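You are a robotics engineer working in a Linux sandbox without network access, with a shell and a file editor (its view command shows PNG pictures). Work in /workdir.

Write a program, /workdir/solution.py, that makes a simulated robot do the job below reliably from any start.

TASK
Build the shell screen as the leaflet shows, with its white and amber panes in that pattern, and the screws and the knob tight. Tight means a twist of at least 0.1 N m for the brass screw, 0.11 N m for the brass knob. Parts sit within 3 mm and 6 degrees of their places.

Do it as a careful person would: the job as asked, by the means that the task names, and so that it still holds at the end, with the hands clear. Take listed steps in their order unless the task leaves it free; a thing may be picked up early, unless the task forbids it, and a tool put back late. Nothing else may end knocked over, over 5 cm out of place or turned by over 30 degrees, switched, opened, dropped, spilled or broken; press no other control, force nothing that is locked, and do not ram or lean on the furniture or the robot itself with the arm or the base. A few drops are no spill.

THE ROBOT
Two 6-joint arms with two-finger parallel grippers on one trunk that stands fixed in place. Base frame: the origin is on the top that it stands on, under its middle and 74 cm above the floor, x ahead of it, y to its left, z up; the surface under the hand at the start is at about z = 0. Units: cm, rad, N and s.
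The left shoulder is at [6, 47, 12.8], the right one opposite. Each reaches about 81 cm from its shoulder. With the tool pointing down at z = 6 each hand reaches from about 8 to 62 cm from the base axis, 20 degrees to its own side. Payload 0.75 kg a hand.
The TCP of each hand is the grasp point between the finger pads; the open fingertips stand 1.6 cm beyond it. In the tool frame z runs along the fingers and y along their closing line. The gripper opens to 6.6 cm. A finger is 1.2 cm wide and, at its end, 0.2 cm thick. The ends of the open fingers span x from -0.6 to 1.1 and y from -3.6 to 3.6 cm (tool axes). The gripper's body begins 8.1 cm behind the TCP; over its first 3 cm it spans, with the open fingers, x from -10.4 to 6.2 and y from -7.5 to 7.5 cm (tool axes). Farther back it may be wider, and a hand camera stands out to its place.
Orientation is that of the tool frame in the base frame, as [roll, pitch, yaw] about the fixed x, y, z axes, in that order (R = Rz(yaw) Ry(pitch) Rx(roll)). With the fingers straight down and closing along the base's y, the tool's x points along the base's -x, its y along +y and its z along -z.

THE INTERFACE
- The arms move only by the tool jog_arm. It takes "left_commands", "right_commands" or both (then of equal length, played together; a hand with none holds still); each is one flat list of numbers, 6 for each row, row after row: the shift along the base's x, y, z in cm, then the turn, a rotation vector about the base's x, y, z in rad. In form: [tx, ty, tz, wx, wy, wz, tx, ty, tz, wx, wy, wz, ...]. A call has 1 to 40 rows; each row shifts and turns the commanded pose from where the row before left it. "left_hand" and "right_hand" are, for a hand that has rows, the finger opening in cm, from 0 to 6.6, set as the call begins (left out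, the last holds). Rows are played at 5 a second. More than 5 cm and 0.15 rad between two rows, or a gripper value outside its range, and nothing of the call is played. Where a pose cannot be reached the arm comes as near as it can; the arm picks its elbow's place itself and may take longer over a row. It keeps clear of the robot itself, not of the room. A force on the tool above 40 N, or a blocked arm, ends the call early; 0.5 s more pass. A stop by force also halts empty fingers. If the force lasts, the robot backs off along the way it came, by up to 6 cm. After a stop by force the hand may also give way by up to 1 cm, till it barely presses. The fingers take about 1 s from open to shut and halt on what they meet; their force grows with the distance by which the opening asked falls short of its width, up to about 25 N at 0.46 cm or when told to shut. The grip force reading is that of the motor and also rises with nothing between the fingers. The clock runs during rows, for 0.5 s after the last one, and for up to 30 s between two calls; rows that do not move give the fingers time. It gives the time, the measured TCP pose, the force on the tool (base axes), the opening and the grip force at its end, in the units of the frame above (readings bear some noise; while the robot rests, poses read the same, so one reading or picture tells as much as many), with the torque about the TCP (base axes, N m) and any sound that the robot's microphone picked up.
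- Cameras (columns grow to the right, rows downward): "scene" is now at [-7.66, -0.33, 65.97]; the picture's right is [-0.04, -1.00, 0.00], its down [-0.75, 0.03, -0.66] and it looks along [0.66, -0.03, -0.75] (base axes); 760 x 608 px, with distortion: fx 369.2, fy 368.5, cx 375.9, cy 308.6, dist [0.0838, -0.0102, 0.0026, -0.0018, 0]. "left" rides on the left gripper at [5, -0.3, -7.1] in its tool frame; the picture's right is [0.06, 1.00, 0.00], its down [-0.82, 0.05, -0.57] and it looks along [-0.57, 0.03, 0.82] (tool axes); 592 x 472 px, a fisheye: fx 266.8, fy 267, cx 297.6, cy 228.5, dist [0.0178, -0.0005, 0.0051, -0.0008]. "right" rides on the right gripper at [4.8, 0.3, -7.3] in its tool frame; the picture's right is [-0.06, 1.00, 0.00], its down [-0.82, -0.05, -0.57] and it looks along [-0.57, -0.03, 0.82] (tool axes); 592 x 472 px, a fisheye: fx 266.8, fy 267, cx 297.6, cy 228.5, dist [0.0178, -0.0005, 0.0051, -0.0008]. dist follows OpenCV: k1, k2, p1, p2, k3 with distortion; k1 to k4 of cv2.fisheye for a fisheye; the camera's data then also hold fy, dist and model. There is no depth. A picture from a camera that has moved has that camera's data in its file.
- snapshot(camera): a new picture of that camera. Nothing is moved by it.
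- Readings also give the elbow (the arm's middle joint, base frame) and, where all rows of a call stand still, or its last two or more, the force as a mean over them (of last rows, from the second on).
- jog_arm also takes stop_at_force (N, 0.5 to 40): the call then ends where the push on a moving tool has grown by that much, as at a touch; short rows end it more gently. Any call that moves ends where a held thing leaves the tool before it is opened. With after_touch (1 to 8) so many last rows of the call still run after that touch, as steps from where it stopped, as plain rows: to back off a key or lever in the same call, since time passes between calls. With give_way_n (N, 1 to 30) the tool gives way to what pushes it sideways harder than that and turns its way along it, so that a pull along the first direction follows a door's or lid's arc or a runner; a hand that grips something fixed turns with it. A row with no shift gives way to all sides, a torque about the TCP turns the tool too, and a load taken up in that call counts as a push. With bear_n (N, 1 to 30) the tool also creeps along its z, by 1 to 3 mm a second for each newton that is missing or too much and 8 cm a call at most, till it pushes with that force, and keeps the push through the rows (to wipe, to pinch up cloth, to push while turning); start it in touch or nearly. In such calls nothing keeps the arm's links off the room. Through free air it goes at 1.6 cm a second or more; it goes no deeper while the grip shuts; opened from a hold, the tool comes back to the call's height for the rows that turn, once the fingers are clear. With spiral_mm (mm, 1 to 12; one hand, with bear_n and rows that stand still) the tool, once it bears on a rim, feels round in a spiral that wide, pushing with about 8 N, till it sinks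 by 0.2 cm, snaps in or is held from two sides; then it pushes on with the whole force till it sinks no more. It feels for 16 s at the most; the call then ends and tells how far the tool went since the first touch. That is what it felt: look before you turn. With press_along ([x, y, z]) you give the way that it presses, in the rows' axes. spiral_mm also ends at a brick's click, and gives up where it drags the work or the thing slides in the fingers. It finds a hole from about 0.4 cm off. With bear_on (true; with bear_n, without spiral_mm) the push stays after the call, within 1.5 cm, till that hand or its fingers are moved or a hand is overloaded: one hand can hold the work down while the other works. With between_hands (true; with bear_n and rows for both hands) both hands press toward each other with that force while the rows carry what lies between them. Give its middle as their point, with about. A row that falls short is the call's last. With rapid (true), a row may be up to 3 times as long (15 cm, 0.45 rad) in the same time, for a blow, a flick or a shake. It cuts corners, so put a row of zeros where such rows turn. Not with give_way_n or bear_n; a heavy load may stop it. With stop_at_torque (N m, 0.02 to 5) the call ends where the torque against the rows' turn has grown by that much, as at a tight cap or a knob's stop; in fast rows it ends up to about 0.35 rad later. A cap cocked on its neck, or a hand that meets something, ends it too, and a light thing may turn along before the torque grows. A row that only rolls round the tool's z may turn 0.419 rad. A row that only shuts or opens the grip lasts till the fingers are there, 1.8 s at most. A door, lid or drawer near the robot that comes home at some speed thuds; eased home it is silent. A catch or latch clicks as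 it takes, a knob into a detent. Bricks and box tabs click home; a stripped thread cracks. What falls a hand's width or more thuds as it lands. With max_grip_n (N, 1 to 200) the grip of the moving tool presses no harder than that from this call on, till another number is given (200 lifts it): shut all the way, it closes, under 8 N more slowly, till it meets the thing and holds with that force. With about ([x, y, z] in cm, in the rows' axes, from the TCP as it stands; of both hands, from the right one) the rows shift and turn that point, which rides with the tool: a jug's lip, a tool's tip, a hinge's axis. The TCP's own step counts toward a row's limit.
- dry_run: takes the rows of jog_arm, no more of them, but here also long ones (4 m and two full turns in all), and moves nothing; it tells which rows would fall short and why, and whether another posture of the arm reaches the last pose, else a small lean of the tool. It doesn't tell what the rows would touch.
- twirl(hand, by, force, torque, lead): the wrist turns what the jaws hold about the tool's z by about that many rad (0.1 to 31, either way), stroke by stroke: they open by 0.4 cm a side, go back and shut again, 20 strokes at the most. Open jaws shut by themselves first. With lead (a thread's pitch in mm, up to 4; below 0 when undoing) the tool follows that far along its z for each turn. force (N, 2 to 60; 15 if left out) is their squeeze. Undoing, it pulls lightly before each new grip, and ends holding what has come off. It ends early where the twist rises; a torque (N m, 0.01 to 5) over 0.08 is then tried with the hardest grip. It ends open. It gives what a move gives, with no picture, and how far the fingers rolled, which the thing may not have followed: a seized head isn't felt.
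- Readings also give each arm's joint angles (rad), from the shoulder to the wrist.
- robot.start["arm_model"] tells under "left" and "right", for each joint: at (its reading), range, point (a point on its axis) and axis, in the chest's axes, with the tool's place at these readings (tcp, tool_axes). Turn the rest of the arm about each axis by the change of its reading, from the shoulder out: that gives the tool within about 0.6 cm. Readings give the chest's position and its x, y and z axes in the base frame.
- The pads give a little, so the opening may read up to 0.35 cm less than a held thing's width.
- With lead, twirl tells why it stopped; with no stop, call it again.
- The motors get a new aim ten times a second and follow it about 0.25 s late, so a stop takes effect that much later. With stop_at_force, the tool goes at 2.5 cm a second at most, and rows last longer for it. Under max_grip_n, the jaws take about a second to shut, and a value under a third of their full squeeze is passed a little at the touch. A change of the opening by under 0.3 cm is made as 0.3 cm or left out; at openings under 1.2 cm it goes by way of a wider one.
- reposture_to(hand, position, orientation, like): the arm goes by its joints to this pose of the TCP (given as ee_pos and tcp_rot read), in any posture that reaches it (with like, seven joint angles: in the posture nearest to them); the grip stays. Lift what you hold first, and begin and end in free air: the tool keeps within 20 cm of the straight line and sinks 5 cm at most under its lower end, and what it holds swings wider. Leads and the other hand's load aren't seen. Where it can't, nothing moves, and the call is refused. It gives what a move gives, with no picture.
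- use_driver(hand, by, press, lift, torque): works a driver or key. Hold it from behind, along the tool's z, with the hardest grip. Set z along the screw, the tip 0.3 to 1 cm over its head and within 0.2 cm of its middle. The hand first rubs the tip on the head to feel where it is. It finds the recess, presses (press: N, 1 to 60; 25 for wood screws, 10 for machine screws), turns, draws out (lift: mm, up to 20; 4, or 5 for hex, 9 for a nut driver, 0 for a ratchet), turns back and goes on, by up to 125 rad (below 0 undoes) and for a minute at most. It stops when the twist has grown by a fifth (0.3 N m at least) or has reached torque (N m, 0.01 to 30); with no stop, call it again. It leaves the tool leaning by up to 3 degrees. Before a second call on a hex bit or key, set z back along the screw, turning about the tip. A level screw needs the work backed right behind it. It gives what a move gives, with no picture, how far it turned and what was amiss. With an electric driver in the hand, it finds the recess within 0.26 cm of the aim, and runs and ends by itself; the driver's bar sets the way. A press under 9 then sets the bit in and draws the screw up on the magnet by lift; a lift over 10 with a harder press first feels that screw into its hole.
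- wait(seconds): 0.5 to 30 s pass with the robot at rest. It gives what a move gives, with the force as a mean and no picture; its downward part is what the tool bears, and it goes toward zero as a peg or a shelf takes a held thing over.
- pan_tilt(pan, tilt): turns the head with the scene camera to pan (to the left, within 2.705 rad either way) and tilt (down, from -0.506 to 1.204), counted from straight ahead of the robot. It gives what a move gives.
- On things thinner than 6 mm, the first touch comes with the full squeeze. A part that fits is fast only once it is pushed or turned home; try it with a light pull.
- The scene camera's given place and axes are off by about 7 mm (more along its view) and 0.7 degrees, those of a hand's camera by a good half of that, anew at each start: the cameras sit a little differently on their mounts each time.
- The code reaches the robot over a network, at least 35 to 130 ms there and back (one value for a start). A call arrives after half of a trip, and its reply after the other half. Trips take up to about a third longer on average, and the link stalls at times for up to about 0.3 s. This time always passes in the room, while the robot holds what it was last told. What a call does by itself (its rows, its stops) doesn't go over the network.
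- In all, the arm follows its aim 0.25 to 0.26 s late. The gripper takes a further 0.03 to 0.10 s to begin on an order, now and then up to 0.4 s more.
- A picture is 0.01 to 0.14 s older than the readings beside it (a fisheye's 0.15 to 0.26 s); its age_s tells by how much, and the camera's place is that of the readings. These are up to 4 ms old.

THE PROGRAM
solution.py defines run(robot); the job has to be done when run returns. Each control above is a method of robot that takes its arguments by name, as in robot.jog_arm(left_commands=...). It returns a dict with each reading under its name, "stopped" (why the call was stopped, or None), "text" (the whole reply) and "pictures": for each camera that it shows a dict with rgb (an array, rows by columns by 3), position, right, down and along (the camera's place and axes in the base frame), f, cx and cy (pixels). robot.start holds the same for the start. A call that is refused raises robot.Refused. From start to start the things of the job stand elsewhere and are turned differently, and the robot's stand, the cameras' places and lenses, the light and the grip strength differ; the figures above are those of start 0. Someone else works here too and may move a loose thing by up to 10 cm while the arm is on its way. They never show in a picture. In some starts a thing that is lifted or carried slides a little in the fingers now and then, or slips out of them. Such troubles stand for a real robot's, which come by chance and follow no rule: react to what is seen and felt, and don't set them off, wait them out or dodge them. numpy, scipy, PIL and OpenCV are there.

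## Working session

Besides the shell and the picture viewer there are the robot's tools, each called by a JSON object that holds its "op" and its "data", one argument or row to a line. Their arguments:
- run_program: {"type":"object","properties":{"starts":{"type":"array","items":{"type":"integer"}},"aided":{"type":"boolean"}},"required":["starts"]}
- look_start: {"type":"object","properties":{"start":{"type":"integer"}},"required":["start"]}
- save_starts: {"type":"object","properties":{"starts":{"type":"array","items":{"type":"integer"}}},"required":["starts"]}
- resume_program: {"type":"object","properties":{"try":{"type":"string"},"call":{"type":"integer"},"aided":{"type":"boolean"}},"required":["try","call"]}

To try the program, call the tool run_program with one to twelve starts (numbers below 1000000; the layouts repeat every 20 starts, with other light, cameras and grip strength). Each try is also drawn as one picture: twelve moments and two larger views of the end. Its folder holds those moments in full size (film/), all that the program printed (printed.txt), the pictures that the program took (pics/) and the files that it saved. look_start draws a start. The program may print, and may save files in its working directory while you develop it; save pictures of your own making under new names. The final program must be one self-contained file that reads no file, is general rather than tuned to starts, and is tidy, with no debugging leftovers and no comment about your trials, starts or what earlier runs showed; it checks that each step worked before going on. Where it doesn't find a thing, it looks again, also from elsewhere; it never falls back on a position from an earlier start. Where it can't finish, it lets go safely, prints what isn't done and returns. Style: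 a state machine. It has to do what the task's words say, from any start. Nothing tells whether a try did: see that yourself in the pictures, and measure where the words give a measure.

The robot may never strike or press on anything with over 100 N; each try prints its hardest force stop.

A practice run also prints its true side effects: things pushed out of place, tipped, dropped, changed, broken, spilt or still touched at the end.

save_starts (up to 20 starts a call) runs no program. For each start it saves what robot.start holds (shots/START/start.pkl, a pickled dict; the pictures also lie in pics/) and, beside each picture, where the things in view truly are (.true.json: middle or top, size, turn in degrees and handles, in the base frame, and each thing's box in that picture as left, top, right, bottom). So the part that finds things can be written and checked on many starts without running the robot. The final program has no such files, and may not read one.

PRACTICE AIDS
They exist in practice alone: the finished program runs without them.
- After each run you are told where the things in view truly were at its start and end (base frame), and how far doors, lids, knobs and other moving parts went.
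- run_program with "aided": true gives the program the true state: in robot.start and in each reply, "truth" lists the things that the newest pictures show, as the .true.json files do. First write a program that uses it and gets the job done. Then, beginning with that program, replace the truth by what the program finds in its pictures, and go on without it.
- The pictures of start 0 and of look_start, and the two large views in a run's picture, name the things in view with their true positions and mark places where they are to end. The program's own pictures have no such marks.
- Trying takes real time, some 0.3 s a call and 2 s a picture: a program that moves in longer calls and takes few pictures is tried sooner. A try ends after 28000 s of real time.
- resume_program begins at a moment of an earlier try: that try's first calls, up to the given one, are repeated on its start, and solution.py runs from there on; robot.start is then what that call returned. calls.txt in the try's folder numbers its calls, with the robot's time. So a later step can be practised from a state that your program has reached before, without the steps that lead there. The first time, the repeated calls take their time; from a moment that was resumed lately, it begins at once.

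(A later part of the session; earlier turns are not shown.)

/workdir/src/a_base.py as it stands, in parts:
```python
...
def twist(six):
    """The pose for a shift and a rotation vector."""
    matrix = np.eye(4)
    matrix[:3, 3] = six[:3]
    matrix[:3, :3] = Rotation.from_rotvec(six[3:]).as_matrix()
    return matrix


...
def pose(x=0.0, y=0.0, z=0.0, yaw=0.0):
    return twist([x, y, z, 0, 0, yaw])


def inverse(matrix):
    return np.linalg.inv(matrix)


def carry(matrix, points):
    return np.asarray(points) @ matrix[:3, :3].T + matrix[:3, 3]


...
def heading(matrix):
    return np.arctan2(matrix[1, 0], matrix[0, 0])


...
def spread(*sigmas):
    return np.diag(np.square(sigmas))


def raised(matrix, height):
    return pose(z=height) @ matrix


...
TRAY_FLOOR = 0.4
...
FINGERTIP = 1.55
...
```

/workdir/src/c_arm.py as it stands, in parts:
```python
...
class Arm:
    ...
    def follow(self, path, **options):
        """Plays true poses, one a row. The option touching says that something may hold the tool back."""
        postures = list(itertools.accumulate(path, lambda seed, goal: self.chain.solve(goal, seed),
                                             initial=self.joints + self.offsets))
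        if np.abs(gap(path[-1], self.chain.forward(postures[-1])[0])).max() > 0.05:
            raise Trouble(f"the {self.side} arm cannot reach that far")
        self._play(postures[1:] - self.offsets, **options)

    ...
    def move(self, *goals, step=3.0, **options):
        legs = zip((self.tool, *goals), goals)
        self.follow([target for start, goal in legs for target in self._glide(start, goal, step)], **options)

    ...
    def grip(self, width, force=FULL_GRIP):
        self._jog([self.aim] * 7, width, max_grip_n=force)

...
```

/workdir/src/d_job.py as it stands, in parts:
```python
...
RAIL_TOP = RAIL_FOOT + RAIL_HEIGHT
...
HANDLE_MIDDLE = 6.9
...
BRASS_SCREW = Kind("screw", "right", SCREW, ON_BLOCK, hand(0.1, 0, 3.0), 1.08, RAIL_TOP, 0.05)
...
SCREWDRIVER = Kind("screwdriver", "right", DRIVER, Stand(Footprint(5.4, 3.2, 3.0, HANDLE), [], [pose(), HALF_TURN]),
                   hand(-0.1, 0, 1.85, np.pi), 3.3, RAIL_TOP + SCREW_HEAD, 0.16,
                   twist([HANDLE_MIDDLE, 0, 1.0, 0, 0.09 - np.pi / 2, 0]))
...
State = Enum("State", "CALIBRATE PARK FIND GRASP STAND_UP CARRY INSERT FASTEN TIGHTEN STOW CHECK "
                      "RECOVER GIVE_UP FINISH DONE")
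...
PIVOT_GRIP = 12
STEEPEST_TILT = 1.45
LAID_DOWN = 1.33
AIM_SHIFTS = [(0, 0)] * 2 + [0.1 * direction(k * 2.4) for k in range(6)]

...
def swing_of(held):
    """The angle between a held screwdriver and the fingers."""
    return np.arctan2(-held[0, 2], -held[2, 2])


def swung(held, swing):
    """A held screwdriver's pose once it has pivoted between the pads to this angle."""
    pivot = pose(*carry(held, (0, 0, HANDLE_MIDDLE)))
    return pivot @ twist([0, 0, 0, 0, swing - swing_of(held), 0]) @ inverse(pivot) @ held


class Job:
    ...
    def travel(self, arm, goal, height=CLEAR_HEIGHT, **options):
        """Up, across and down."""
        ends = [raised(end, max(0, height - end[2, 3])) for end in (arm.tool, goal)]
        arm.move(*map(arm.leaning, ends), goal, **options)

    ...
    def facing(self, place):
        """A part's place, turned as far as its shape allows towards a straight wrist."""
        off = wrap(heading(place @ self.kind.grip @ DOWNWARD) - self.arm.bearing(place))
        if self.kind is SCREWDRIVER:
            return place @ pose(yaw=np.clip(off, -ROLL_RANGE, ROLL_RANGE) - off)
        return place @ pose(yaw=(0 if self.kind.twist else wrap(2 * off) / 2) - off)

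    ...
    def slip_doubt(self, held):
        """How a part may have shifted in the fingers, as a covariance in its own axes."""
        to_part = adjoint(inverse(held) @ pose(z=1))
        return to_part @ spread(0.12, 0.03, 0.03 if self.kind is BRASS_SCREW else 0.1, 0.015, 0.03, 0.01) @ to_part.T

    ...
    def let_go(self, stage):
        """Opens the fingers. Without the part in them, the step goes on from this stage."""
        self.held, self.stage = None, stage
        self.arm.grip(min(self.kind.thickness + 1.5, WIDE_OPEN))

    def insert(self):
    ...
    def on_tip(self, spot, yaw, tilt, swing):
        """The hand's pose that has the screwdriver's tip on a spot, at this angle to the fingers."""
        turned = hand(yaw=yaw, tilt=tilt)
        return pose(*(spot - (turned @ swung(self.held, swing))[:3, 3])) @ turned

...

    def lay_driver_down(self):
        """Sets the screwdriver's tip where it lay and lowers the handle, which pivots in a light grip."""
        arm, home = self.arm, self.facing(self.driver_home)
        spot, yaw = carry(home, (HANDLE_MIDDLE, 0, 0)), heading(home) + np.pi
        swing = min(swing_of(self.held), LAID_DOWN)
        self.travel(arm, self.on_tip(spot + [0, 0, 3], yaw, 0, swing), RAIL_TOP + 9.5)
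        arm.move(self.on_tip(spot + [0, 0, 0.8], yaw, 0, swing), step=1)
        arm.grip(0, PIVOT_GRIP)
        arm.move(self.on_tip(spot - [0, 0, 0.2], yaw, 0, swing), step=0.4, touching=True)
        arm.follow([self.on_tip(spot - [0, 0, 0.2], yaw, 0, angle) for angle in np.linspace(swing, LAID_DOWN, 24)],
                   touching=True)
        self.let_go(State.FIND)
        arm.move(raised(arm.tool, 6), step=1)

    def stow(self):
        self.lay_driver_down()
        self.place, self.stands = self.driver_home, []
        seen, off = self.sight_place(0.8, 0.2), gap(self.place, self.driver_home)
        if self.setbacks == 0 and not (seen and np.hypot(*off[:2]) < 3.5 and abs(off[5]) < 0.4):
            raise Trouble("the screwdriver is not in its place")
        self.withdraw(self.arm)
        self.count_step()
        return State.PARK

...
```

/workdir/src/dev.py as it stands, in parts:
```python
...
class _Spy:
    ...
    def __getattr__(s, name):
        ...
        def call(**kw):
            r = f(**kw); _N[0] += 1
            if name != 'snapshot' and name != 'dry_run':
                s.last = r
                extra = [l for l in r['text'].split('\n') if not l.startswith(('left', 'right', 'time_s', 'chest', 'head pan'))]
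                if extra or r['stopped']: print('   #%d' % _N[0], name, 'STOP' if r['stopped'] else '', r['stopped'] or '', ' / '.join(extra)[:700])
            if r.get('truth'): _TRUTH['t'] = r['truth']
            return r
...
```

```bash
cd /workdir && grep -v -E "fit (3[0-9]|[0-9]+) score 0.[7-9]|stops so far" runs/031*/printed.txt | cut -c1-230 | head -150
```

```text
== #753 t=1479 FIND step 14 screwdriver frame (24.10,-2.86,-0.02|-0.1,-0.0,-11.8)
   #755 right -> (26.34,-35.51,8.26|-0.0,-0.2,169.3) err [0.25 0.09 -0.02|0.6 -1.0 0.3] F [-0.5, 0.6, -0.3] w 6.32 
== #756 t=1489 GRASP step 14 screwdriver frame (24.10,-2.86,-0.02|-0.1,-0.0,-11.8)
   #757 right -> (26.24,-35.39,5.05|0.0,-0.0,171.0) err [0.14 0.16 -0.14|0.2 -0.5 -0.0] F [-0.3, 0.4, -1.4] w 5.31 
   #758 fit 5 score 0.67 at (26.37,-35.45,0.30|-0.0,1.5,-9.1) moved [0.04 -0.04 0.10|-0.0 1.5 -0.1] sd [0.01 0.02 0.02|0.5 0.3 0.1]
   #759 right -> (26.27,-35.43,2.95|0.0,-0.0,170.9) err [0.09 0.15 -0.05|0.3 -0.4 0.5] F [3.9, 3.2, -1.1] w 5.31 
   #760 right -> (26.27,-35.43,2.15|0.0,-0.0,170.9) err [0.08 -0.03 -0.05|0.0 -0.1 0.2] F [0.3, 1.8, 1.1] w 5.31 
   #761 grip (0,) w 3.36 force 24.4
   #762 right -> (26.35,-35.48,6.10|-0.2,0.1,171.1) err [-0.34 -0.17 -0.22|-0.1 0.3 -0.1] F [-1.6, -1.3, -3.9] w 3.36 
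   #763 fit DRIVER score 0.31 at (33.01,-36.73,4.39|1.1,-79.3,-9.1) moved [-0.67 0.12 -0.05|1.0 5.3 -0.0] sd [0.05 0.03 0.01|0.2 0.3 0.8]
   #763 fit DRIVER score 0.40 at (33.04,-35.77,4.43|-11.3,-80.1,9.7) moved [-0.64 1.07 0.07|7.3 4.2 3.0] sd [0.04 0.02 0.01|0.2 0.3 1.8]
   #763 fit DRIVER score 0.11 at (26.11,-35.74,-1.37|0.5,10.7,-8.7) moved [1.31 0.01 -0.05|0.4 -0.9 0.3] sd [0.14 0.25 0.07|1.7 0.9 1.8]
   #763 fit DRIVER score 0.12 at (26.30,-35.77,-1.32|0.3,9.5,-8.9) moved [0.09 0.01 -0.13|0.3 9.4 0.1] sd [0.14 0.25 0.07|1.8 0.9 1.8]
   #763 fit DRIVER score 0.11 at (27.00,-35.96,-0.75|-0.8,-13.2,-9.1) moved [-0.48 -0.07 0.41|-0.9 -1.8 -0.0] sd [0.08 0.08 0.07|0.6 0.8 1.9]
   #763 fit DRIVER score 0.18 at (29.86,-36.06,0.57|3.1,-39.5,-10.3) moved [1.37 0.28 0.75|2.4 -16.7 -0.6] sd [0.08 0.06 0.03|0.5 1.0 2.0]
   #763 fit DRIVER score 0.29 at (31.24,-36.21,1.55|2.6,-57.7,-10.0) moved [1.81 0.36 0.64|1.8 -23.4 -0.1] sd [0.11 0.04 0.02|0.3 0.9 1.9]
   #763 fit DRIVER score 0.29 at (31.26,-36.09,1.56|7.5,-56.9,-13.1) moved [0.54 0.47 0.40|4.3 -11.3 -1.7] sd [0.11 0.04 0.02|0.4 1.0 2.1]
   #763 fit DRIVER score 0.38 at (31.96,-36.04,2.47|7.4,-65.9,-11.9) moved [0.37 0.64 0.34|4.9 -8.7 -0.8] sd [0.12 0.04 0.02|0.3 0.9 1.9]
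   #763 fit DRIVER score 0.35 at (32.44,-36.03,3.22|8.1,-71.5,-12.1) moved [-0.06 0.72 0.23|5.3 -2.9 -0.8] sd [0.10 0.02 0.02|0.2 0.6 1.9]
   #763 fit DRIVER score 0.36 at (33.09,-35.91,4.52|8.7,-80.2,-10.5) moved [-0.01 0.95 -0.02|7.2 -0.1 -0.2] sd [0.05 0.02 0.01|0.2 0.3 2.1]
   #763 fit DRIVER score 0.38 at (33.11,-35.93,4.55|-11.4,-80.7,8.9) moved [-1.35 0.93 0.10|6.6 10.6 2.3] sd [0.04 0.02 0.01|0.2 0.3 1.9]
   #763 fit DRIVER score 0.33 at (33.40,-36.16,5.29|-37.9,-84.5,32.6) moved [-2.03 0.74 0.02|4.2 17.2 3.1] sd [0.07 0.03 0.02|0.3 0.4 1.8]
GRASP: the screwdriver is not as it was in the fingers
== #763 t=1500 RECOVER step 14 screwdriver frame (24.10,-2.86,-0.02|-0.1,-0.0,-11.8)
   #764 grip (6.6,) w 6.57 force 0.2
   #765 grip (0,) w 3.36 force 25.1
   #767 right -> (15.00,-20.00,20.71|-0.0,-0.0,0.0) err [-0.36 -0.14 -0.01|0.4 -0.7 0.0] F [-1.3, -3.3, -4.2] w 3.36 
== #768 t=1518 PARK step 14 screwdriver frame (24.32,-2.92,-0.00|-0.0,-0.0,-12.0)
== #768 t=1518 STAND_UP step 14 screwdriver frame (24.32,-2.92,-0.00|-0.0,-0.0,-12.0)
   #769 right -> (26.37,-28.45,13.00|0.0,-0.0,124.1) err [0.07 -0.07 0.04|0.5 -0.3 -0.0] F [1.8, 0.1, -2.2] w 3.36 
   #770 fit DRIVER score 0.29 at (30.50,-34.30,11.54|4.3,-79.1,-58.9) moved [-0.65 0.15 -0.06|1.3 5.4 -0.0] sd [0.05 0.03 0.01|0.2 0.3 0.8]
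   #770 fit DRIVER score 0.54 at (31.34,-33.76,11.94|17.9,-81.1,-65.6) moved [-0.26 1.16 -0.05|8.3 3.1 -1.1] sd [0.04 0.01 0.01|0.1 0.2 1.7]
   #770 fit DRIVER score 0.33 at (24.85,-26.07,5.88|1.1,19.2,-56.3) moved [-1.63 0.02 -0.57|0.6 7.5 -0.5] sd [0.15 0.23 0.05|1.7 1.3 1.5]
   #770 fit DRIVER score 0.28 at (25.10,-27.02,5.76|-1.3,13.1,-56.7) moved [-2.16 -0.31 -0.20|-1.8 12.9 -0.6] sd [0.15 0.23 0.06|1.7 1.2 1.6]
   #770 fit DRIVER score 0.13 at (26.97,-29.30,6.35|0.6,-12.7,-56.2) moved [-0.53 -0.03 0.37|-0.1 -1.5 -0.1] sd [0.07 0.07 0.04|0.6 0.7 1.9]
   #770 fit DRIVER score 0.22 at (28.64,-31.52,7.69|2.8,-37.7,-57.5) moved [1.27 0.12 0.78|1.6 -15.1 -0.6] sd [0.06 0.05 0.03|0.5 0.9 2.0]
   #770 fit DRIVER score 0.29 at (29.61,-32.46,8.51|6.1,-54.4,-58.6) moved [1.57 0.41 0.58|3.7 -20.4 -0.4] sd [0.11 0.05 0.02|0.4 1.0 1.9]
   #770 fit DRIVER score 0.31 at (29.91,-32.75,8.97|8.9,-59.5,-61.2) moved [0.90 0.50 0.42|4.3 -14.1 -1.6] sd [0.11 0.03 0.02|0.3 0.9 2.0]
   #770 fit DRIVER score 0.36 at (30.35,-33.46,10.15|5.5,-69.8,-57.7) moved [1.04 0.49 0.31|3.7 -12.8 0.4] sd [0.10 0.03 0.02|0.2 0.7 1.8]
   #770 fit DRIVER score 0.40 at (30.80,-33.19,10.30|13.0,-70.7,-61.7) moved [-0.15 1.01 0.27|7.4 -2.3 -1.2] sd [0.07 0.04 0.01|0.3 0.5 1.9]
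   #770 fit DRIVER score 0.35 at (31.08,-33.82,11.59|14.3,-79.0,-63.8) moved [-0.07 0.90 -0.01|6.5 0.8 -0.9] sd [0.05 0.02 0.01|0.2 0.3 1.8]
   #770 fit DRIVER score 0.33 at (31.10,-34.00,11.91|-15.9,-81.2,-33.9) moved [-1.13 0.82 -0.03|6.2 9.8 3.4] sd [0.03 0.02 0.01|0.2 0.2 1.6]
   #770 fit DRIVER score 0.29 at (31.31,-34.55,13.35|-95.9,-86.1,44.5) moved [-1.20 0.70 -0.55|5.1 12.3 4.0] sd [0.05 0.02 0.02|0.2 0.3 1.8]
   #770 find_held held (-6.94,-1.16,-1.08|14.2,-81.5,174.0) []
   #771 right -> (25.44,-29.15,8.43|0.0,-81.7,124.1) err [0.20 -0.06 -0.33|-0.1 -0.5 0.2] F [-1.2, 0.7, -0.3] w 3.34 
   #772 grip (0, 12) w 3.36 force 13.0
   #773 right -> (25.44,-29.15,7.03|0.0,-81.7,124.1) err [0.25 0.23 0.66|1.0 -0.8 -0.1] F [-1.8, 1.8, 13.9] w 3.28 T
   #774 right -> (26.32,-29.58,7.04|0.0,-61.6,124.1) err [0.28 0.26 0.63|1.3 -0.4 -0.2] F [1.6, 0.3, 11.4] w 3.19 T
   #775 fit DRIVER score 0.33 at (26.93,-27.75,0.95|8.5,9.6,-56.7) moved [-0.08 -0.08 0.23|-0.8 -0.0 0.2] sd [0.05 0.03 0.01|0.3 0.4 0.7]
   #775 fit DRIVER score 0.66 at (26.35,-28.36,0.83|2.2,8.4,-56.5) moved [0.14 -0.90 0.28|-7.2 -1.2 0.5] sd [0.04 0.01 0.01|0.1 0.3 1.8]
   #775 fit DRIVER score 0.19 at (24.18,-23.49,4.83|12.9,75.7,-52.7) moved [0.80 0.08 0.09|0.9 1.7 0.4] sd [0.08 0.21 0.09|1.4 0.6 1.5]
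   #775 fit DRIVER score 0.31 at (24.45,-24.11,4.14|8.5,60.5,-56.2) moved [0.37 -0.03 0.36|-0.4 -2.2 0.2] sd [0.11 0.13 0.02|1.0 0.9 1.8]
   #775 fit DRIVER score 0.27 at (24.82,-24.37,3.03|9.4,45.0,-56.0) moved [0.20 0.06 0.03|0.3 -6.1 1.2] sd [0.05 0.06 0.02|0.5 0.5 1.8]
   #775 fit DRIVER score 0.47 at (26.07,-27.92,1.04|2.0,13.8,-54.0) moved [2.93 -0.73 1.07|-8.0 -25.7 4.7] sd [0.05 0.02 0.01|0.2 0.5 1.9]
   #775 fit DRIVER score 0.62 at (26.30,-28.28,0.86|2.2,9.4,-56.1) moved [2.16 -0.81 0.65|-7.0 -18.8 2.3] sd [0.04 0.01 0.01|0.1 0.3 1.7]
   #775 fit DRIVER score 0.66 at (26.35,-28.34,0.83|2.5,8.7,-56.1) moved [0.95 -0.86 0.35|-6.9 -8.1 1.5] sd [0.03 0.01 0.01|0.2 0.3 1.9]
   #775 fit DRIVER score 0.63 at (26.41,-28.41,0.81|2.8,7.8,-55.5) moved [-0.29 -0.88 0.27|-6.7 2.6 1.2] sd [0.04 0.01 0.01|0.1 0.3 2.0]
   #775 fit DRIVER score 0.67 at (26.42,-28.43,0.80|2.5,7.8,-57.4) moved [-1.59 -0.87 0.46|-7.0 13.8 -1.6] sd [0.04 0.01 0.01|0.1 0.3 2.0]
   #775 fit DRIVER score 0.30 at (27.62,-29.46,0.54|5.4,-5.1,-57.4) moved [-1.48 -0.50 0.13|-4.3 12.3 -1.5] sd [0.06 0.02 0.01|0.2 0.5 2.1]
   #775 fit DRIVER score 0.21 at (29.02,-30.86,0.59|7.0,-18.4,-55.8) moved [-1.08 -0.19 -0.40|-2.3 10.8 0.3] sd [0.07 0.04 0.02|0.4 0.5 2.1]
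   #775 fit DRIVER score 0.16 at (29.68,-31.51,0.71|10.0,-23.1,-57.1) moved [-1.74 -0.03 -0.57|0.1 17.2 -2.1] sd [0.10 0.04 0.03|0.4 0.6 2.3]
   #775 find_held held (-5.66,-0.25,-3.94|3.4,-54.7,177.7) []
   #776 right -> (26.77,-29.38,7.00|0.0,-34.7,124.1) err [0.11 0.16 0.26|0.3 -0.4 0.1] F [-4.5, 0.6, 0.2] w 3.13 T
   #777 fit DRIVER score 0.73 at (26.85,-28.87,0.62|1.6,3.2,-57.3) moved [0.55 -0.08 0.27|-0.3 -5.5 0.0] sd [0.02 0.01 0.01|0.1 0.2 0.6]
   #777 find_held held (-3.44,-0.15,-5.67|2.0,-31.6,178.3) []
   #778 right -> (27.38,-29.92,6.61|0.0,-11.6,124.1) err [0.01 0.27 0.35|0.8 -0.5 -0.2] F [3.7, 1.1, 7.4] w 3.07 T
   #779 fit DRIVER score 0.64 at (27.16,-28.95,0.51|2.7,5.8,-57.4) moved [0.30 0.01 0.18|0.9 -3.2 0.2] sd [0.02 0.02 0.02|0.2 0.1 0.6]
   #779 find_held held (-0.48,-0.15,-6.49|2.1,-6.2,178.7) []
   #780 right -> (27.74,-30.06,6.32|0.0,-8.6,124.1) err [0.08 0.19 0.54|0.6 -0.8 -0.1] F [-6.0, -2.8, 5.8] w 3.02 T
   #781 fit DRIVER score 0.64 at (27.32,-28.86,0.46|2.5,8.5,-57.1) moved [0.00 -0.08 0.05|-0.4 -0.3 0.2] sd [0.02 0.03 0.02|0.2 0.1 0.5]
   #781 find_held held (0.27,-0.07,-6.48|1.6,-0.3,178.8) []
   #782 grip (0,) w 3.0 force 24.4
   #783 right -> (27.83,-29.86,10.86|-1.0,-8.7,124.1) err [0.06 0.05 -0.07|0.2 0.2 -0.4] F [-4.0, -1.7, -5.1] w 3.0 
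   #784 fit DRIVER score 0.62 at (27.34,-28.77,4.41|2.2,8.8,-57.3) moved [-0.03 -0.05 -0.02|-0.2 0.1 0.1] sd [0.02 0.03 0.02|0.2 0.1 0.5]
   #784 find_held held (0.30,-0.02,-6.51|1.4,-0.2,178.9) []
== #784 t=1558 CARRY step 14 screwdriver frame (24.32,-2.92,-0.00|-0.0,-0.0,-12.0)
   #785 left -> (21.04,14.14,28.30|0.0,-37.2,-102.0) err [-0.11 0.28 -0.28|0.5 -0.4 -0.0] F [-0.8, 0.0, -2.0] w 6.57 
   #786 right -> (14.25,-0.80,26.40|0.0,0.0,168.0) err [-0.17 -0.17 0.46|0.9 0.0 -0.5] F [-1.2, -7.1, -5.3] w 3.0 
   #787 fit DRIVER score 0.71 at (14.00,-0.85,20.43|2.3,0.0,-13.4) moved [0.00 -0.03 0.03|-0.2 0.1 0.1] sd [0.02 0.03 0.02|0.2 0.1 0.5]
   #787 find_held held (0.29,0.01,-6.47|1.2,-0.1,179.0) []
   #788 fit DRIVER score 0.50 at (14.02,-0.87,20.76|2.1,1.9,-13.3) moved [0.03 -0.02 0.34|-0.2 1.8 -0.0] sd [0.11 0.08 0.05|0.8 1.1 0.6]
   #788 sight_both foot -0.11 0.15 2.47 rot [ -2.9    3.45 178.55] held [-0.26  0.04  6.13] [([13.9, -0.9, 17.2], 56.0, 0), ([34.5, -5.3, 17.2], 57.0, 0)]
== #788 t=1569 TIGHTEN step 14 screwdriver frame (24.30,-2.91,-0.00|-0.1,-0.0,-11.9)
   #789 right -> (14.21,-0.71,24.92|0.1,0.0,168.1) err [-0.03 0.07 -0.14|-0.3 0.2 0.0] F [-2.0, -10.2, -7.0] w 3.0 
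   #798 fit DRIVER score 0.58 at (14.06,-0.76,18.62|1.1,1.2,-12.9) moved [0.01 0.01 -0.00|0.3 -0.7 0.1] sd [0.02 0.03 0.03|0.2 0.1 0.5]
   #798 find_held held (0.25,0.03,-6.13|1.2,1.0,179.1) []
   #799 fit DRIVER score 0.83 at (14.11,-0.77,18.64|1.0,1.3,-12.9) moved [0.05 -0.01 0.02|-0.1 0.1 -0.0] sd [0.08 0.08 0.04|0.8 0.9 0.6]
   #799 sight_both foot -0.17 0.08 0.35 rot [ -2.14   1.59 179.01] held [-0.2   0.04  6.11] [([13.9, -0.9, 17.2], 56.0, 0), ([34.5, -5.3, 17.2], 57.0, 0)]
   #800 aim [0 0] calls 12 foot -0.03 -0.00 0.37 rot [ -2.09   1.48 179.01] held [-0.2   0.04  6.11] [([13.9, -0.9, 17.2], 56.0, 0), ([34.5, -5.3, 17.2], 57.0, 0)]
   #801 dip 1.37 (14.05,-0.49,24.28|0.6,-0.3,168.1) F [-1.6, -6.7, -0.4]
   #802 jog_arm STOP stopped in row 22 (right hand): the torque grew by the amount asked; the commanded pose is now the measured one stopped in row 22 (right hand): the torque grew by the amount asked; the commanded pose is now th
   #802 roll (2.85, 0.12) {'stop_at_torque': 0.16} -> True at 0.92 Tz -0.050 (13.83,-0.55,24.19|-0.3,0.5,28.3) w 3.0 
   #802 drive True foot 0.05 -0.18 -0.21 rot [ 1.08  1.05 39.35] held [-0.2   0.04  6.11] [([13.9, -0.9, 17.2], 38.0, 0), ([34.5, -5.3, 17.2], 57.0, 0)]
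   #803 dip 0.79 (13.84,-0.54,24.19|-0.3,0.5,28.4) F [0.0, 0.2, 7.8]
   #804 jog_arm STOP stopped in row 3 (right hand): the torque grew by the amount asked; the commanded pose is now the measured one stopped in row 3 (right hand): the torque grew by the amount asked; the commanded pose is now the 
   #804 roll (2.85, 0.12) {'stop_at_torque': 0.16} -> True at 1.03 Tz -0.072 (13.82,-0.54,24.19|-0.4,0.6,22.1) w 3.0 
   #804 drive True foot 0.05 -0.16 -0.21 rot [ 1.31  0.92 33.18] held [-0.2   0.04  6.11] [([13.9, -0.9, 17.2], 29.0, 0), ([34.5, -5.3, 17.2], 57.0, 0)]
   #805 dip -1.00 (13.77,-0.69,24.74|0.0,0.4,22.5) F [-1.7, -3.6, -3.6]
== #805 t=1602 CARRY step 15 screwdriver frame (24.32,-2.87,-0.01|-0.0,-0.0,-12.0)
   #806 left -> (34.22,11.41,28.28|0.0,-37.3,-102.0) err [-0.04 -0.05 -0.30|0.5 -0.2 0.1] F [2.8, -2.3, 1.5] w 6.57 
   #807 right -> (34.71,-5.27,26.01|-2.3,1.0,168.0) err [0.09 -0.19 0.06|0.2 -0.2 0.2] F [-3.2, -5.2, -6.5] w 3.0 
   #808 fit DRIVER score 0.62 at (34.98,-5.35,19.66|3.4,-2.5,-12.6) moved [0.11 -0.01 -0.28|-0.3 -2.5 0.1] sd [0.02 0.02 0.02|0.2 0.1 0.5]
   #808 find_held held (0.10,0.04,-6.39|0.8,-1.4,179.2) []
   #809 fit DRIVER score 0.56 at (35.09,-5.40,19.83|3.2,-2.3,-12.5) moved [0.16 -0.02 0.17|-0.2 0.1 0.0] sd [0.07 0.08 0.04|0.8 0.9 0.6]
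   #809 sight_both foot -0.53 0.26 1.54 rot [  3.63   5.13 179.32] held [0.05 0.07 6.22] [([13.9, -0.9, 17.2], 29.0, 0), ([34.5, -5.3, 17.2], 57.0, 0)]
== #809 t=1612 TIGHTEN step 15 screwdriver frame (24.29,-2.88,-0.01|-0.1,-0.0,-11.9)
   #810 right -> (34.53,-5.04,25.01|-0.7,0.4,168.1) err [0.15 -0.12 0.15|0.1 -0.1 0.3] F [3.6, 6.3, 3.8] w 3.0 
   #819 fit DRIVER score 0.60 at (34.48,-5.31,18.23|0.3,-1.3,-12.3) moved [-0.15 0.01 -0.16|-0.0 -0.2 0.1] sd [0.02 0.03 0.02|0.2 0.1 0.5]
   #819 find_held held (0.09,0.05,-6.38|0.6,-1.4,179.4) []
   #820 fit DRIVER score 0.63 at (34.62,-5.35,18.39|0.2,-1.7,-12.3) moved [0.15 -0.01 0.16|-0.1 -0.4 0.0] sd [0.07 0.08 0.04|0.8 0.9 0.6]
   #820 sight_both foot -0.05 0.27 0.10 rot [  2.67   0.32 179.58] held [0.05 0.06 6.22] [([13.9, -0.9, 17.2], 29.0, 0), ([34.5, -5.3, 17.2], 57.0, 0)]
   #828 aim [0 0] calls 19 foot -0.05 0.07 1.23 rot [  3.99   2.84 179.51] held [0.05 0.06 6.22] [([13.9, -0.9, 17.2], 29.0, 0), ([34.5, -5.3, 17.2], 57.0, 0)]
   #829 dip 2.23 (34.62,-4.91,24.42|0.0,-0.0,168.4) F [-11.2, -15.4, -4.5]
   #830 jog_arm STOP stopped in row 7 (right hand): the torque grew by the amount asked; the commanded pose is now the measured one stopped in row 7 (right hand): the torque grew by the amount asked; the commanded pose is now the 
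   #830 roll (2.85, 0.12) {'stop_at_torque': 0.16} -> True at -1.21 Tz -0.021 (34.55,-4.99,24.55|0.1,-0.1,125.6) w 3.0 
   #830 drive True foot 0.10 0.02 0.04 rot [  2.25  -0.29 136.88] held [0.05 0.06 6.22] [([13.9, -0.9, 17.2], 29.0, 0), ([34.5, -5.3, 17.2], 45.0, 0)]
   #831 dip 1.04 (34.56,-4.85,24.30|-0.0,-0.1,126.0) F [-8.3, -14.1, -6.1]
   #832 jog_arm STOP stopped in row 3 (right hand): the torque grew by the amount asked; the commanded pose is now the measured one stopped in row 3 (right hand): the torque grew by the amount asked; the commanded pose is now the 
   #832 roll (2.85, 0.12) {'stop_at_torque': 0.16} -> True at -1.11 Tz -0.039 (34.54,-4.94,24.56|-0.1,-0.0,119.9) w 2.98 
   #832 drive True foot 0.11 -0.05 0.05 rot [  2.34  -0.13 131.14] held [0.05 0.06 6.22] [([13.9, -0.9, 17.2], 29.0, 0), ([34.5, -5.3, 17.2], 36.0, 0)]
   #833 dip -1.00 (34.49,-4.97,25.08|-0.8,-0.4,120.0) F [-4.5, -7.0, -6.3]
== #833 t=1653 STOW step 16 screwdriver frame (24.28,-2.92,-0.01|-0.1,-0.0,-11.9)
   #834 right -> (33.14,-36.47,9.52|0.0,-0.0,170.9) err [0.32 -0.00 -0.11|-0.3 -0.3 0.2] F [4.1, 0.6, 0.8] w 2.98 
   #835 right -> (33.14,-36.47,7.32|0.0,-0.0,170.9) err [0.15 0.13 0.03|-0.1 -0.3 0.2] F [3.9, 1.3, 0.6] w 2.98 
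   #836 grip (0, 12) w 3.0 force 12.7
   #837 right -> (33.14,-36.47,6.32|0.0,-0.0,170.9) err [0.47 0.22 0.56|0.3 -1.3 0.2] F [6.8, 2.6, 13.6] w 3.0 T
   #838 right -> (26.74,-35.44,1.07|0.0,-0.0,170.9) err [0.46 0.22 1.10|0.2 -1.2 -0.3] F [-0.7, 0.8, 4.4] w 2.86 T
STOW: the right arm was stopped: stopped in row 25 (right hand): the force on the tool passed its limit at 64 N (the readings are from after the stop); the commanded pose is now the measured one
== #838 t=1671 RECOVER step 16 screwdriver frame (24.28,-2.92,-0.01|-0.1,-0.0,-11.9)
   #839 grip (6.6,) w 6.57 force 0.0
   #840 left -> (22.00,31.00,26.00|0.0,-0.0,-34.4) err [0.07 -0.21 -0.23|-0.4 -0.4 0.3] F [1.6, -0.9, 2.4] w 6.57 
   #841 grip (0,) w 2.81 force 24.0
   #843 right -> (15.00,-20.00,26.12|-0.0,-0.0,0.0) err [-0.29 -0.12 -0.30|0.8 -0.9 0.1] F [0.9, 2.0, -2.3] w 2.81 
== #844 t=1692 PARK step 16 screwdriver frame (24.31,-2.91,0.00|-0.0,-0.0,-12.0)
== #844 t=1692 STOW step 16 screwdriver frame (24.31,-2.91,0.00|-0.0,-0.0,-12.0)
   #846 right -> (33.14,-36.47,9.52|0.0,-0.0,170.9) err [0.25 -0.30 0.16|0.4 -0.5 -0.2] F [3.6, -0.2, -0.2] w 2.81 
   #847 right -> (33.14,-36.47,7.32|0.0,-0.0,170.9) err [0.20 0.02 0.18|0.5 -0.5 -0.1] F [-2.0, 0.3, -1.1] w 2.81 
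   #848 grip (0, 12) w 2.86 force 12.9
   #849 right -> (33.14,-36.47,6.32|0.0,-0.0,170.9) err [0.05 -0.00 0.09|0.2 -0.2 -0.2] F [-0.5, 0.6, 0.6] w 2.86 T
   #850 right -> (26.74,-35.44,1.07|0.0,-0.0,170.9) err [0.43 0.03 1.06|0.2 -0.9 -0.1] F [-0.6, -0.3, 4.1] w 2.86 T
STOW: the right arm was stopped: stopped in row 25 (right hand): the force on the tool passed its limit at 60 N (the readings are from after the stop); the commanded pose is now the measured one
== #850 t=1715 RECOVER step 16 screwdriver frame (24.31,-2.91,0.00|-0.0,-0.0,-12.0)
   #851 grip (6.6,) w 6.57 force 0.0
   #852 grip (0,) w 2.81 force 24.5
   #854 right -> (15.00,-20.00,26.12|-0.0,-0.0,0.0) err [-0.44 -0.19 -0.17|0.8 -0.9 0.1] F [0.6, -0.3, -3.4] w 2.81 
== #855 t=1731 PARK step 16 screwdriver frame (24.31,-2.91,-0.00|-0.0,-0.0,-12.0)
== #855 t=1731 STOW step 16 screwdriver frame (24.31,-2.91,-0.00|-0.0,-0.0,-12.0)
   #857 right -> (33.14,-36.47,9.52|0.0,-0.0,170.9) err [0.38 0.06 0.17|0.3 -0.6 -0.2] F [4.5, 1.3, 2.1] w 2.81 
   #858 right -> (33.14,-36.47,7.32|0.0,-0.0,170.9) err [0.06 -0.01 0.09|0.1 -0.4 0.0] F [-2.6, 0.0, -1.6] w 2.81 
   #859 grip (0, 12) w 2.86 force 13.1
```

View /workdir/runs/031_start0/film.png

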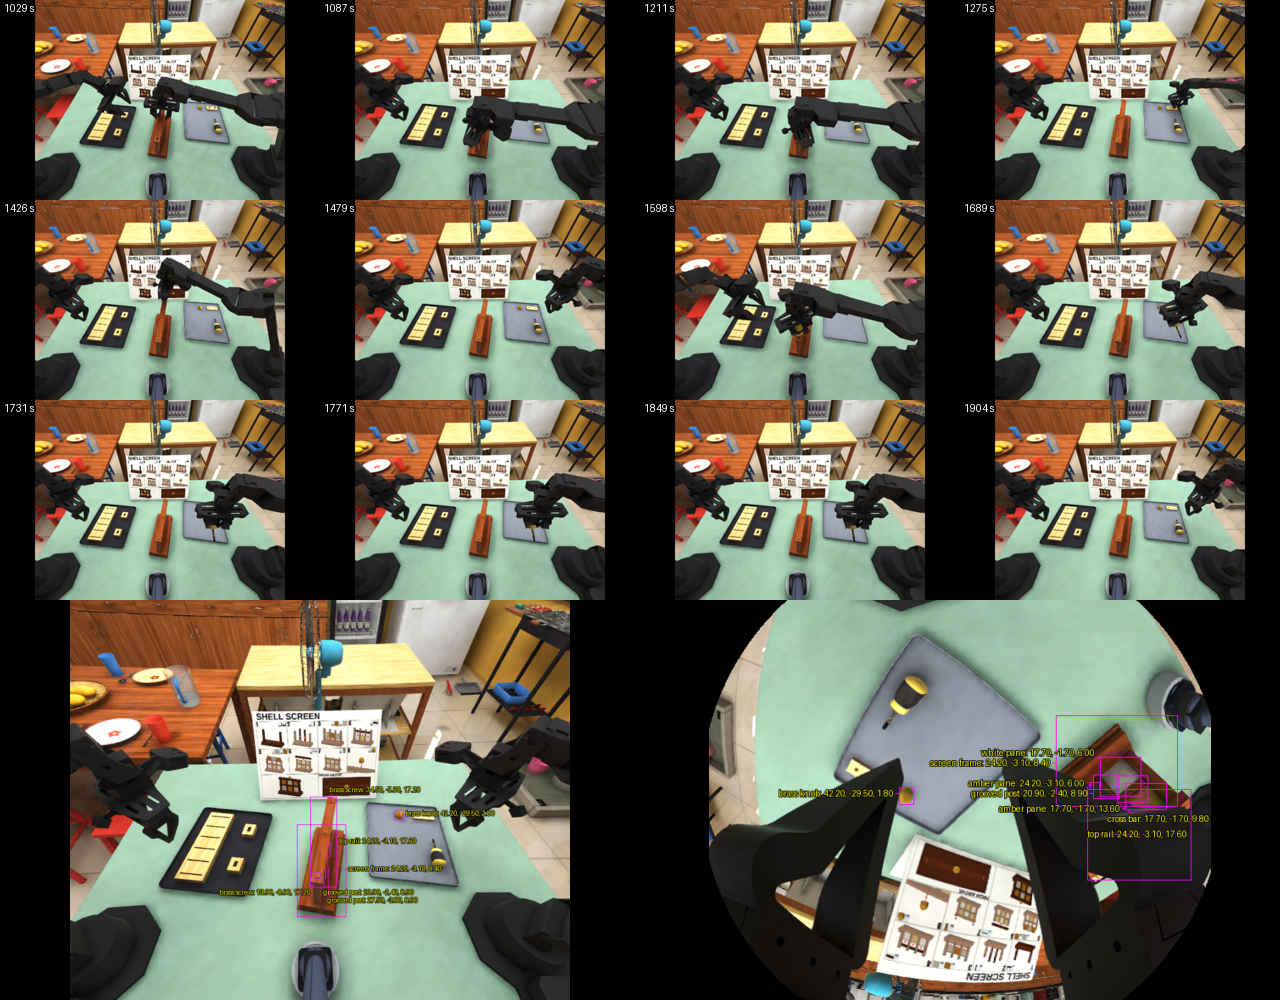

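```bash
cd /workdir
cat > tmp/sub.py <<'E'
A,B,C,J='src/a_base.py','src/b_vision.py','src/c_arm.py','src/d_job.py'
def sub(f,a,b):
    s=open(f).read(); assert s.count(a)==1,(f,a,s.count(a)); open(f,'w').write(s.replace(a,b))
def between(f,a,b,new):
    s=open(f).read(); i=s.index(a); j=s.index(b,i); open(f,'w').write(s[:i]+new+s[j:])
E
python3 - <<'E'
import sys; sys.path.insert(0,'tmp')
from sub import *
sub(J,'''    pivot = pose(*carry(held, (0, 0, HANDLE_MIDDLE)))
    return pivot @ twist([0, 0, 0, 0, swing - swing_of(held), 0]) @ inverse(pivot) @ held''','''    return pose(z=0.2) @ twist([0, 0, 0, 0, swing - swing_of(held), 0]) @ pose(z=-0.2) @ held''')
sub(J,'''        return to_part @ spread(0.12, 0.03, 0.03 if self.kind is BRASS_SCREW else 0.1, 0.015, 0.03, 0.01) @ to_part.T''',
'''        lengthwise = 0.03 if self.kind is BRASS_SCREW else 0.1
        turns = (0.02, 0.03, 0.03) if self.kind is SCREWDRIVER else (0.015, 0.03, 0.01)
        return to_part @ spread(0.12, 0.03, lengthwise, *turns) @ to_part.T''')
between(J,'    def lay_driver_down(self):','    def stow(self):','''    def lay_driver_down(self):
        """Sets the screwdriver's tip where it lay and lowers the handle, which pivots in a light grip."""
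        arm, home = self.arm, self.facing(self.driver_home)
        spot, yaw = np.r_[carry(home, (HANDLE_MIDDLE, 0, 0))[:2], TRAY_FLOOR], heading(home) + np.pi
        way = [self.on_tip(spot - [0, 0, 0.1], yaw, 0, swing)
               for swing in np.linspace(min(swing_of(self.held), STEEPEST_TILT), STEEPEST_TILT, 26)]
        way = [raised(each, max(0, TRAY_FLOOR + FINGERTIP + 0.35 - each[2, 3])) for each in way]
        self.travel(arm, raised(way[0], 3), RAIL_TOP + 9.5)
        arm.move(raised(way[0], 0.9), step=1)
        arm.grip(0, PIVOT_GRIP)
        arm.move(way[0], step=0.4, touching=True)
        arm.follow(way, touching=True)
        self.let_go(State.FIND)
        arm.move(raised(arm.tool, 6), step=1)

''')
sub(J,'LAID_DOWN = 1.33\n','')
E
sed -i "s/if extra or r\['stopped'\]: print/extra = [l for l in extra if not l.startswith('stops so far') and l != r['stopped']]\n                if extra or r['stopped']: print/; s/r\['stopped'\] or '', ' \/ '.join(extra)\[:700\]/(r['stopped'] or '')[:110], ' \/ '.join(extra)[:300]/" src/dev.py && sed -n 15,26p src/dev.py && ./build.py -r 031 833
```

```text
        f = getattr(s._r, name)
        def call(**kw):
            r = f(**kw); _N[0] += 1
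            if name != 'snapshot' and name != 'dry_run':
                s.last = r
                extra = [l for l in r['text'].split('\n') if not l.startswith(('left', 'right', 'time_s', 'chest', 'head pan'))]
                extra = [l for l in extra if not l.startswith('stops so far') and l != r['stopped']]
                if extra or r['stopped']: print('   #%d' % _N[0], name, 'STOP' if r['stopped'] else '', (r['stopped'] or '')[:110], ' / '.join(extra)[:300])
            if r.get('truth'): _TRUTH['t'] = r['truth']
            return r
        return call
_fit0, _align0, _view0, _follow0 = fit, align_edges, View.__init__, Arm.follow
resume at stow
```

{"op": "resume_program", "data": {
  "try": "031_start0",
  "call": 833,
  "aided": true
}}

```text
start 0: the program ran to its end; ended at 2442 s after 547 calls; force stops 0; side effects: none; picture: runs/032_start0/film.png
truly, at the start (base frame, cm): screen frame middle [34.3, 2.7, 8.4], turned -4.0 degrees; white pane middle [24.2, 33.4, 3.4], turned -100.0 degrees; amber pane middle [36.1, 31.3, 3.4], turned -100.0 degrees; white pane middle [28.2, 32.7, 3.4], turned -100.0 degrees; amber pane middle [40.0, 30.6, 3.4], turned -100.0 degrees; white pane middle [32.1, 32.0, 3.4], turned -100.0 degrees; amber pane middle [43.9, 29.9, 3.4], turned -100.0 degrees; grooved post middle [26.2, 21.9, 8.3], turned -100.0 degrees; grooved post middle [38.0, 19.8, 8.3], turned -100.0 degrees; cross bar middle [35.1, -28.7, 1.2], turned -94.0 degrees; cross bar middle [30.3, -28.1, 1.2], turned -103.0 degrees; cross bar middle [25.6, -27.4, 1.2], turned -96.0 degrees; top rail middle [34.0, -21.7, 1.9], turned -8.0 degrees; brass screw middle [41.7, -35.8, 1.4], turned -98.0 degrees; brass screw middle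 [41.3, -39.3, 1.4], turned -98.0 degrees; brass knob middle [42.0, -29.6, 1.8], turned -98.0 degrees
truly, at the end (base frame, cm): screen frame middle [24.2, -3.1, 8.4], turned -12.0 degrees; white pane middle [17.7, -1.7, 6.0], turned -12.0 degrees; amber pane middle [24.2, -3.1, 6.0], turned -12.0 degrees; white pane middle [30.8, -4.5, 6.0], turned -12.0 degrees; amber pane middle [17.8, -1.7, 13.6], turned -12.0 degrees; white pane middle [24.2, -3.0, 13.6], turned -12.0 degrees; amber pane middle [30.8, -4.6, 13.6], turned -12.0 degrees; grooved post middle [21.0, -2.4, 8.9], turned -12.0 degrees; grooved post middle [27.5, -3.8, 8.9], turned -12.0 degrees; cross bar middle [30.8, -4.5, 9.8], turned 168.0 degrees; cross bar middle [17.8, -1.7, 9.8], turned 168.0 degrees; cross bar middle [24.3, -3.1, 9.8], turned 168.0 degrees; top rail middle [24.3, -3.1, 17.6], turned -12.0 degrees; brass screw middle [13.9, -0.9, 17.2], turned 30.0 degrees; brass screw middle [34.5, -5.3, 17.2], turned 36.0 degrees; brass knob middle [42.6, -29.2, 1.8], turned -110.0 degrees
.8) F [1.4, 6.3, 1.5]
   #1368 fit 34 score 0.88 at (24.34,-2.90,-0.00|-0.0,-0.0,-11.8) moved [0.00 0.00 -0.01|0.0 -0.0 0.0] sd [0.06 0.01 0.02|0.0 0.1 0.0]
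   #1368 fit KNOB score 0.76 at (24.45,-3.10,19.65|2.5,9.0,-10.7) moved [0.01 0.00 -0.01|-0.1 -0.2 0.0] sd [0.03 0.02 0.04|0.8 1.4 0.6]
   #1368 find_held held (-0.42,0.03,-1.41|2.7,8.9,1.1) 
   #1369 fit 34 score 0.88 at (24.33,-2.91,0.01|-0.0,-0.0,-11.9) moved [0.00 -0.00 0.00|-0.0 -0.0 -0.0] sd [0.02 0.02 0.02|0.1 0.1 0.1]
   #1369 fit KNOB score 0.00 at (24.45,-3.10,19.65|2.5,9.0,-10.7) moved [0.00 0.00 0.00|0.0 -0.0 -0.0] sd [0.04 0.03 0.09|0.8 1.4 0.6]
   #1369 sight_both foot 0.16 -0.18 0.64 rot [2.41 9.02 0.94] held [0.42 0.03 1.41] [([24.9, -3.5, 20.6], -145.0, 16)]
   #1370 aim [ 0.08 -0.05] calls 5 foot 0.06 -0.15 0.69 rot [2.44 9.09 1.  ] held [0.42 0.03 1.41] [([24.9, -3.4, 20.7], -145.0, 16)]
   #1371 dip 1.39 (24.83,-3.10,20.72|-0.9,0.1,-11.7) F [-3.0, -6.2, -1.9]
   #1372 fit 34 score 0.87 at (24.37,-2.79,0.02|0.1,-0.0,-11.9) moved [0.01 0.12 0.01|0.2 -0.0 -0.0] sd [0.06 0.01 0.02|0.0 0.1 0.1]
   #1372 fit KNOB score 0.79 at (24.46,-3.00,19.26|1.9,9.3,-10.8) moved [-0.00 -0.00 0.00|0.0 0.3 0.0] sd [0.03 0.02 0.04|0.8 1.3 0.6]
   #1372 find_held held (-0.42,0.03,-1.41|2.7,9.2,1.1) 
   #1373 fit 34 score 0.87 at (24.32,-2.92,0.01|-0.1,0.0,-11.9) moved [-0.00 -0.02 0.01|-0.0 0.0 0.0] sd [0.02 0.02 0.02|0.1 0.1 0.1]
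   #1373 fit KNOB score 0.00 at (24.46,-3.00,19.26|1.9,9.3,-10.8) moved [0.00 0.00 0.00|-0.0 0.0 0.0] sd [0.04 0.03 0.09|0.8 1.4 0.6]
   #1373 sight_both foot 0.15 -0.09 0.25 rot [1.88 9.27 0.95] held [0.42 0.03 1.41] [([25.0, -3.3, 20.2], -145.0, 16)]
   #1374 dip -0.25 (24.85,-3.14,20.88|-0.4,0.0,-11.7) F [4.7, 11.7, 4.6]
INSERT: the knob would not go in
== #1374 t=2419 GIVE_UP step 17 knob frame (24.33,-2.90,0.01|-0.0,-0.0,-11.9)
Not done: fit the knob
   #1375 right -> (42.64,-29.12,5.30|-2.6,-9.2,25.3) err [0.22 0.01 0.36|0.2 -0.6 0.1] F [0.1, -1.1, -1.8] w 2.48 
   #1376 right -> (42.64,-29.12,2.50|-2.6,-9.2,25.3) err [-0.01 0.19 0.13|0.2 -0.0 0.0] F [3.8, 1.7, -1.1] w 2.48 T
== #1376 t=2428 FINISH step 17 knob frame (24.33,-2.90,0.01|-0.0,-0.0,-11.9)
   #1377 grip (6.6,) w 6.57 force 0.0
   #1378 left -> (22.00,31.00,26.00|0.0,-0.0,-34.4) err [0.07 -0.25 0.09|-0.4 -0.2 -0.2] F [1.6, -2.3, 3.1] w 6.57 
   #1379 grip (3.98,) w 3.97 force 0.1
   #1380 right -> (22.00,-31.00,26.00|0.0,-0.0,34.4) err [0.07 0.11 0.12|0.2 0.0 -0.2] F [2.1, 2.1, 1.5] w 3.97 
calls 1380 real 1564
```

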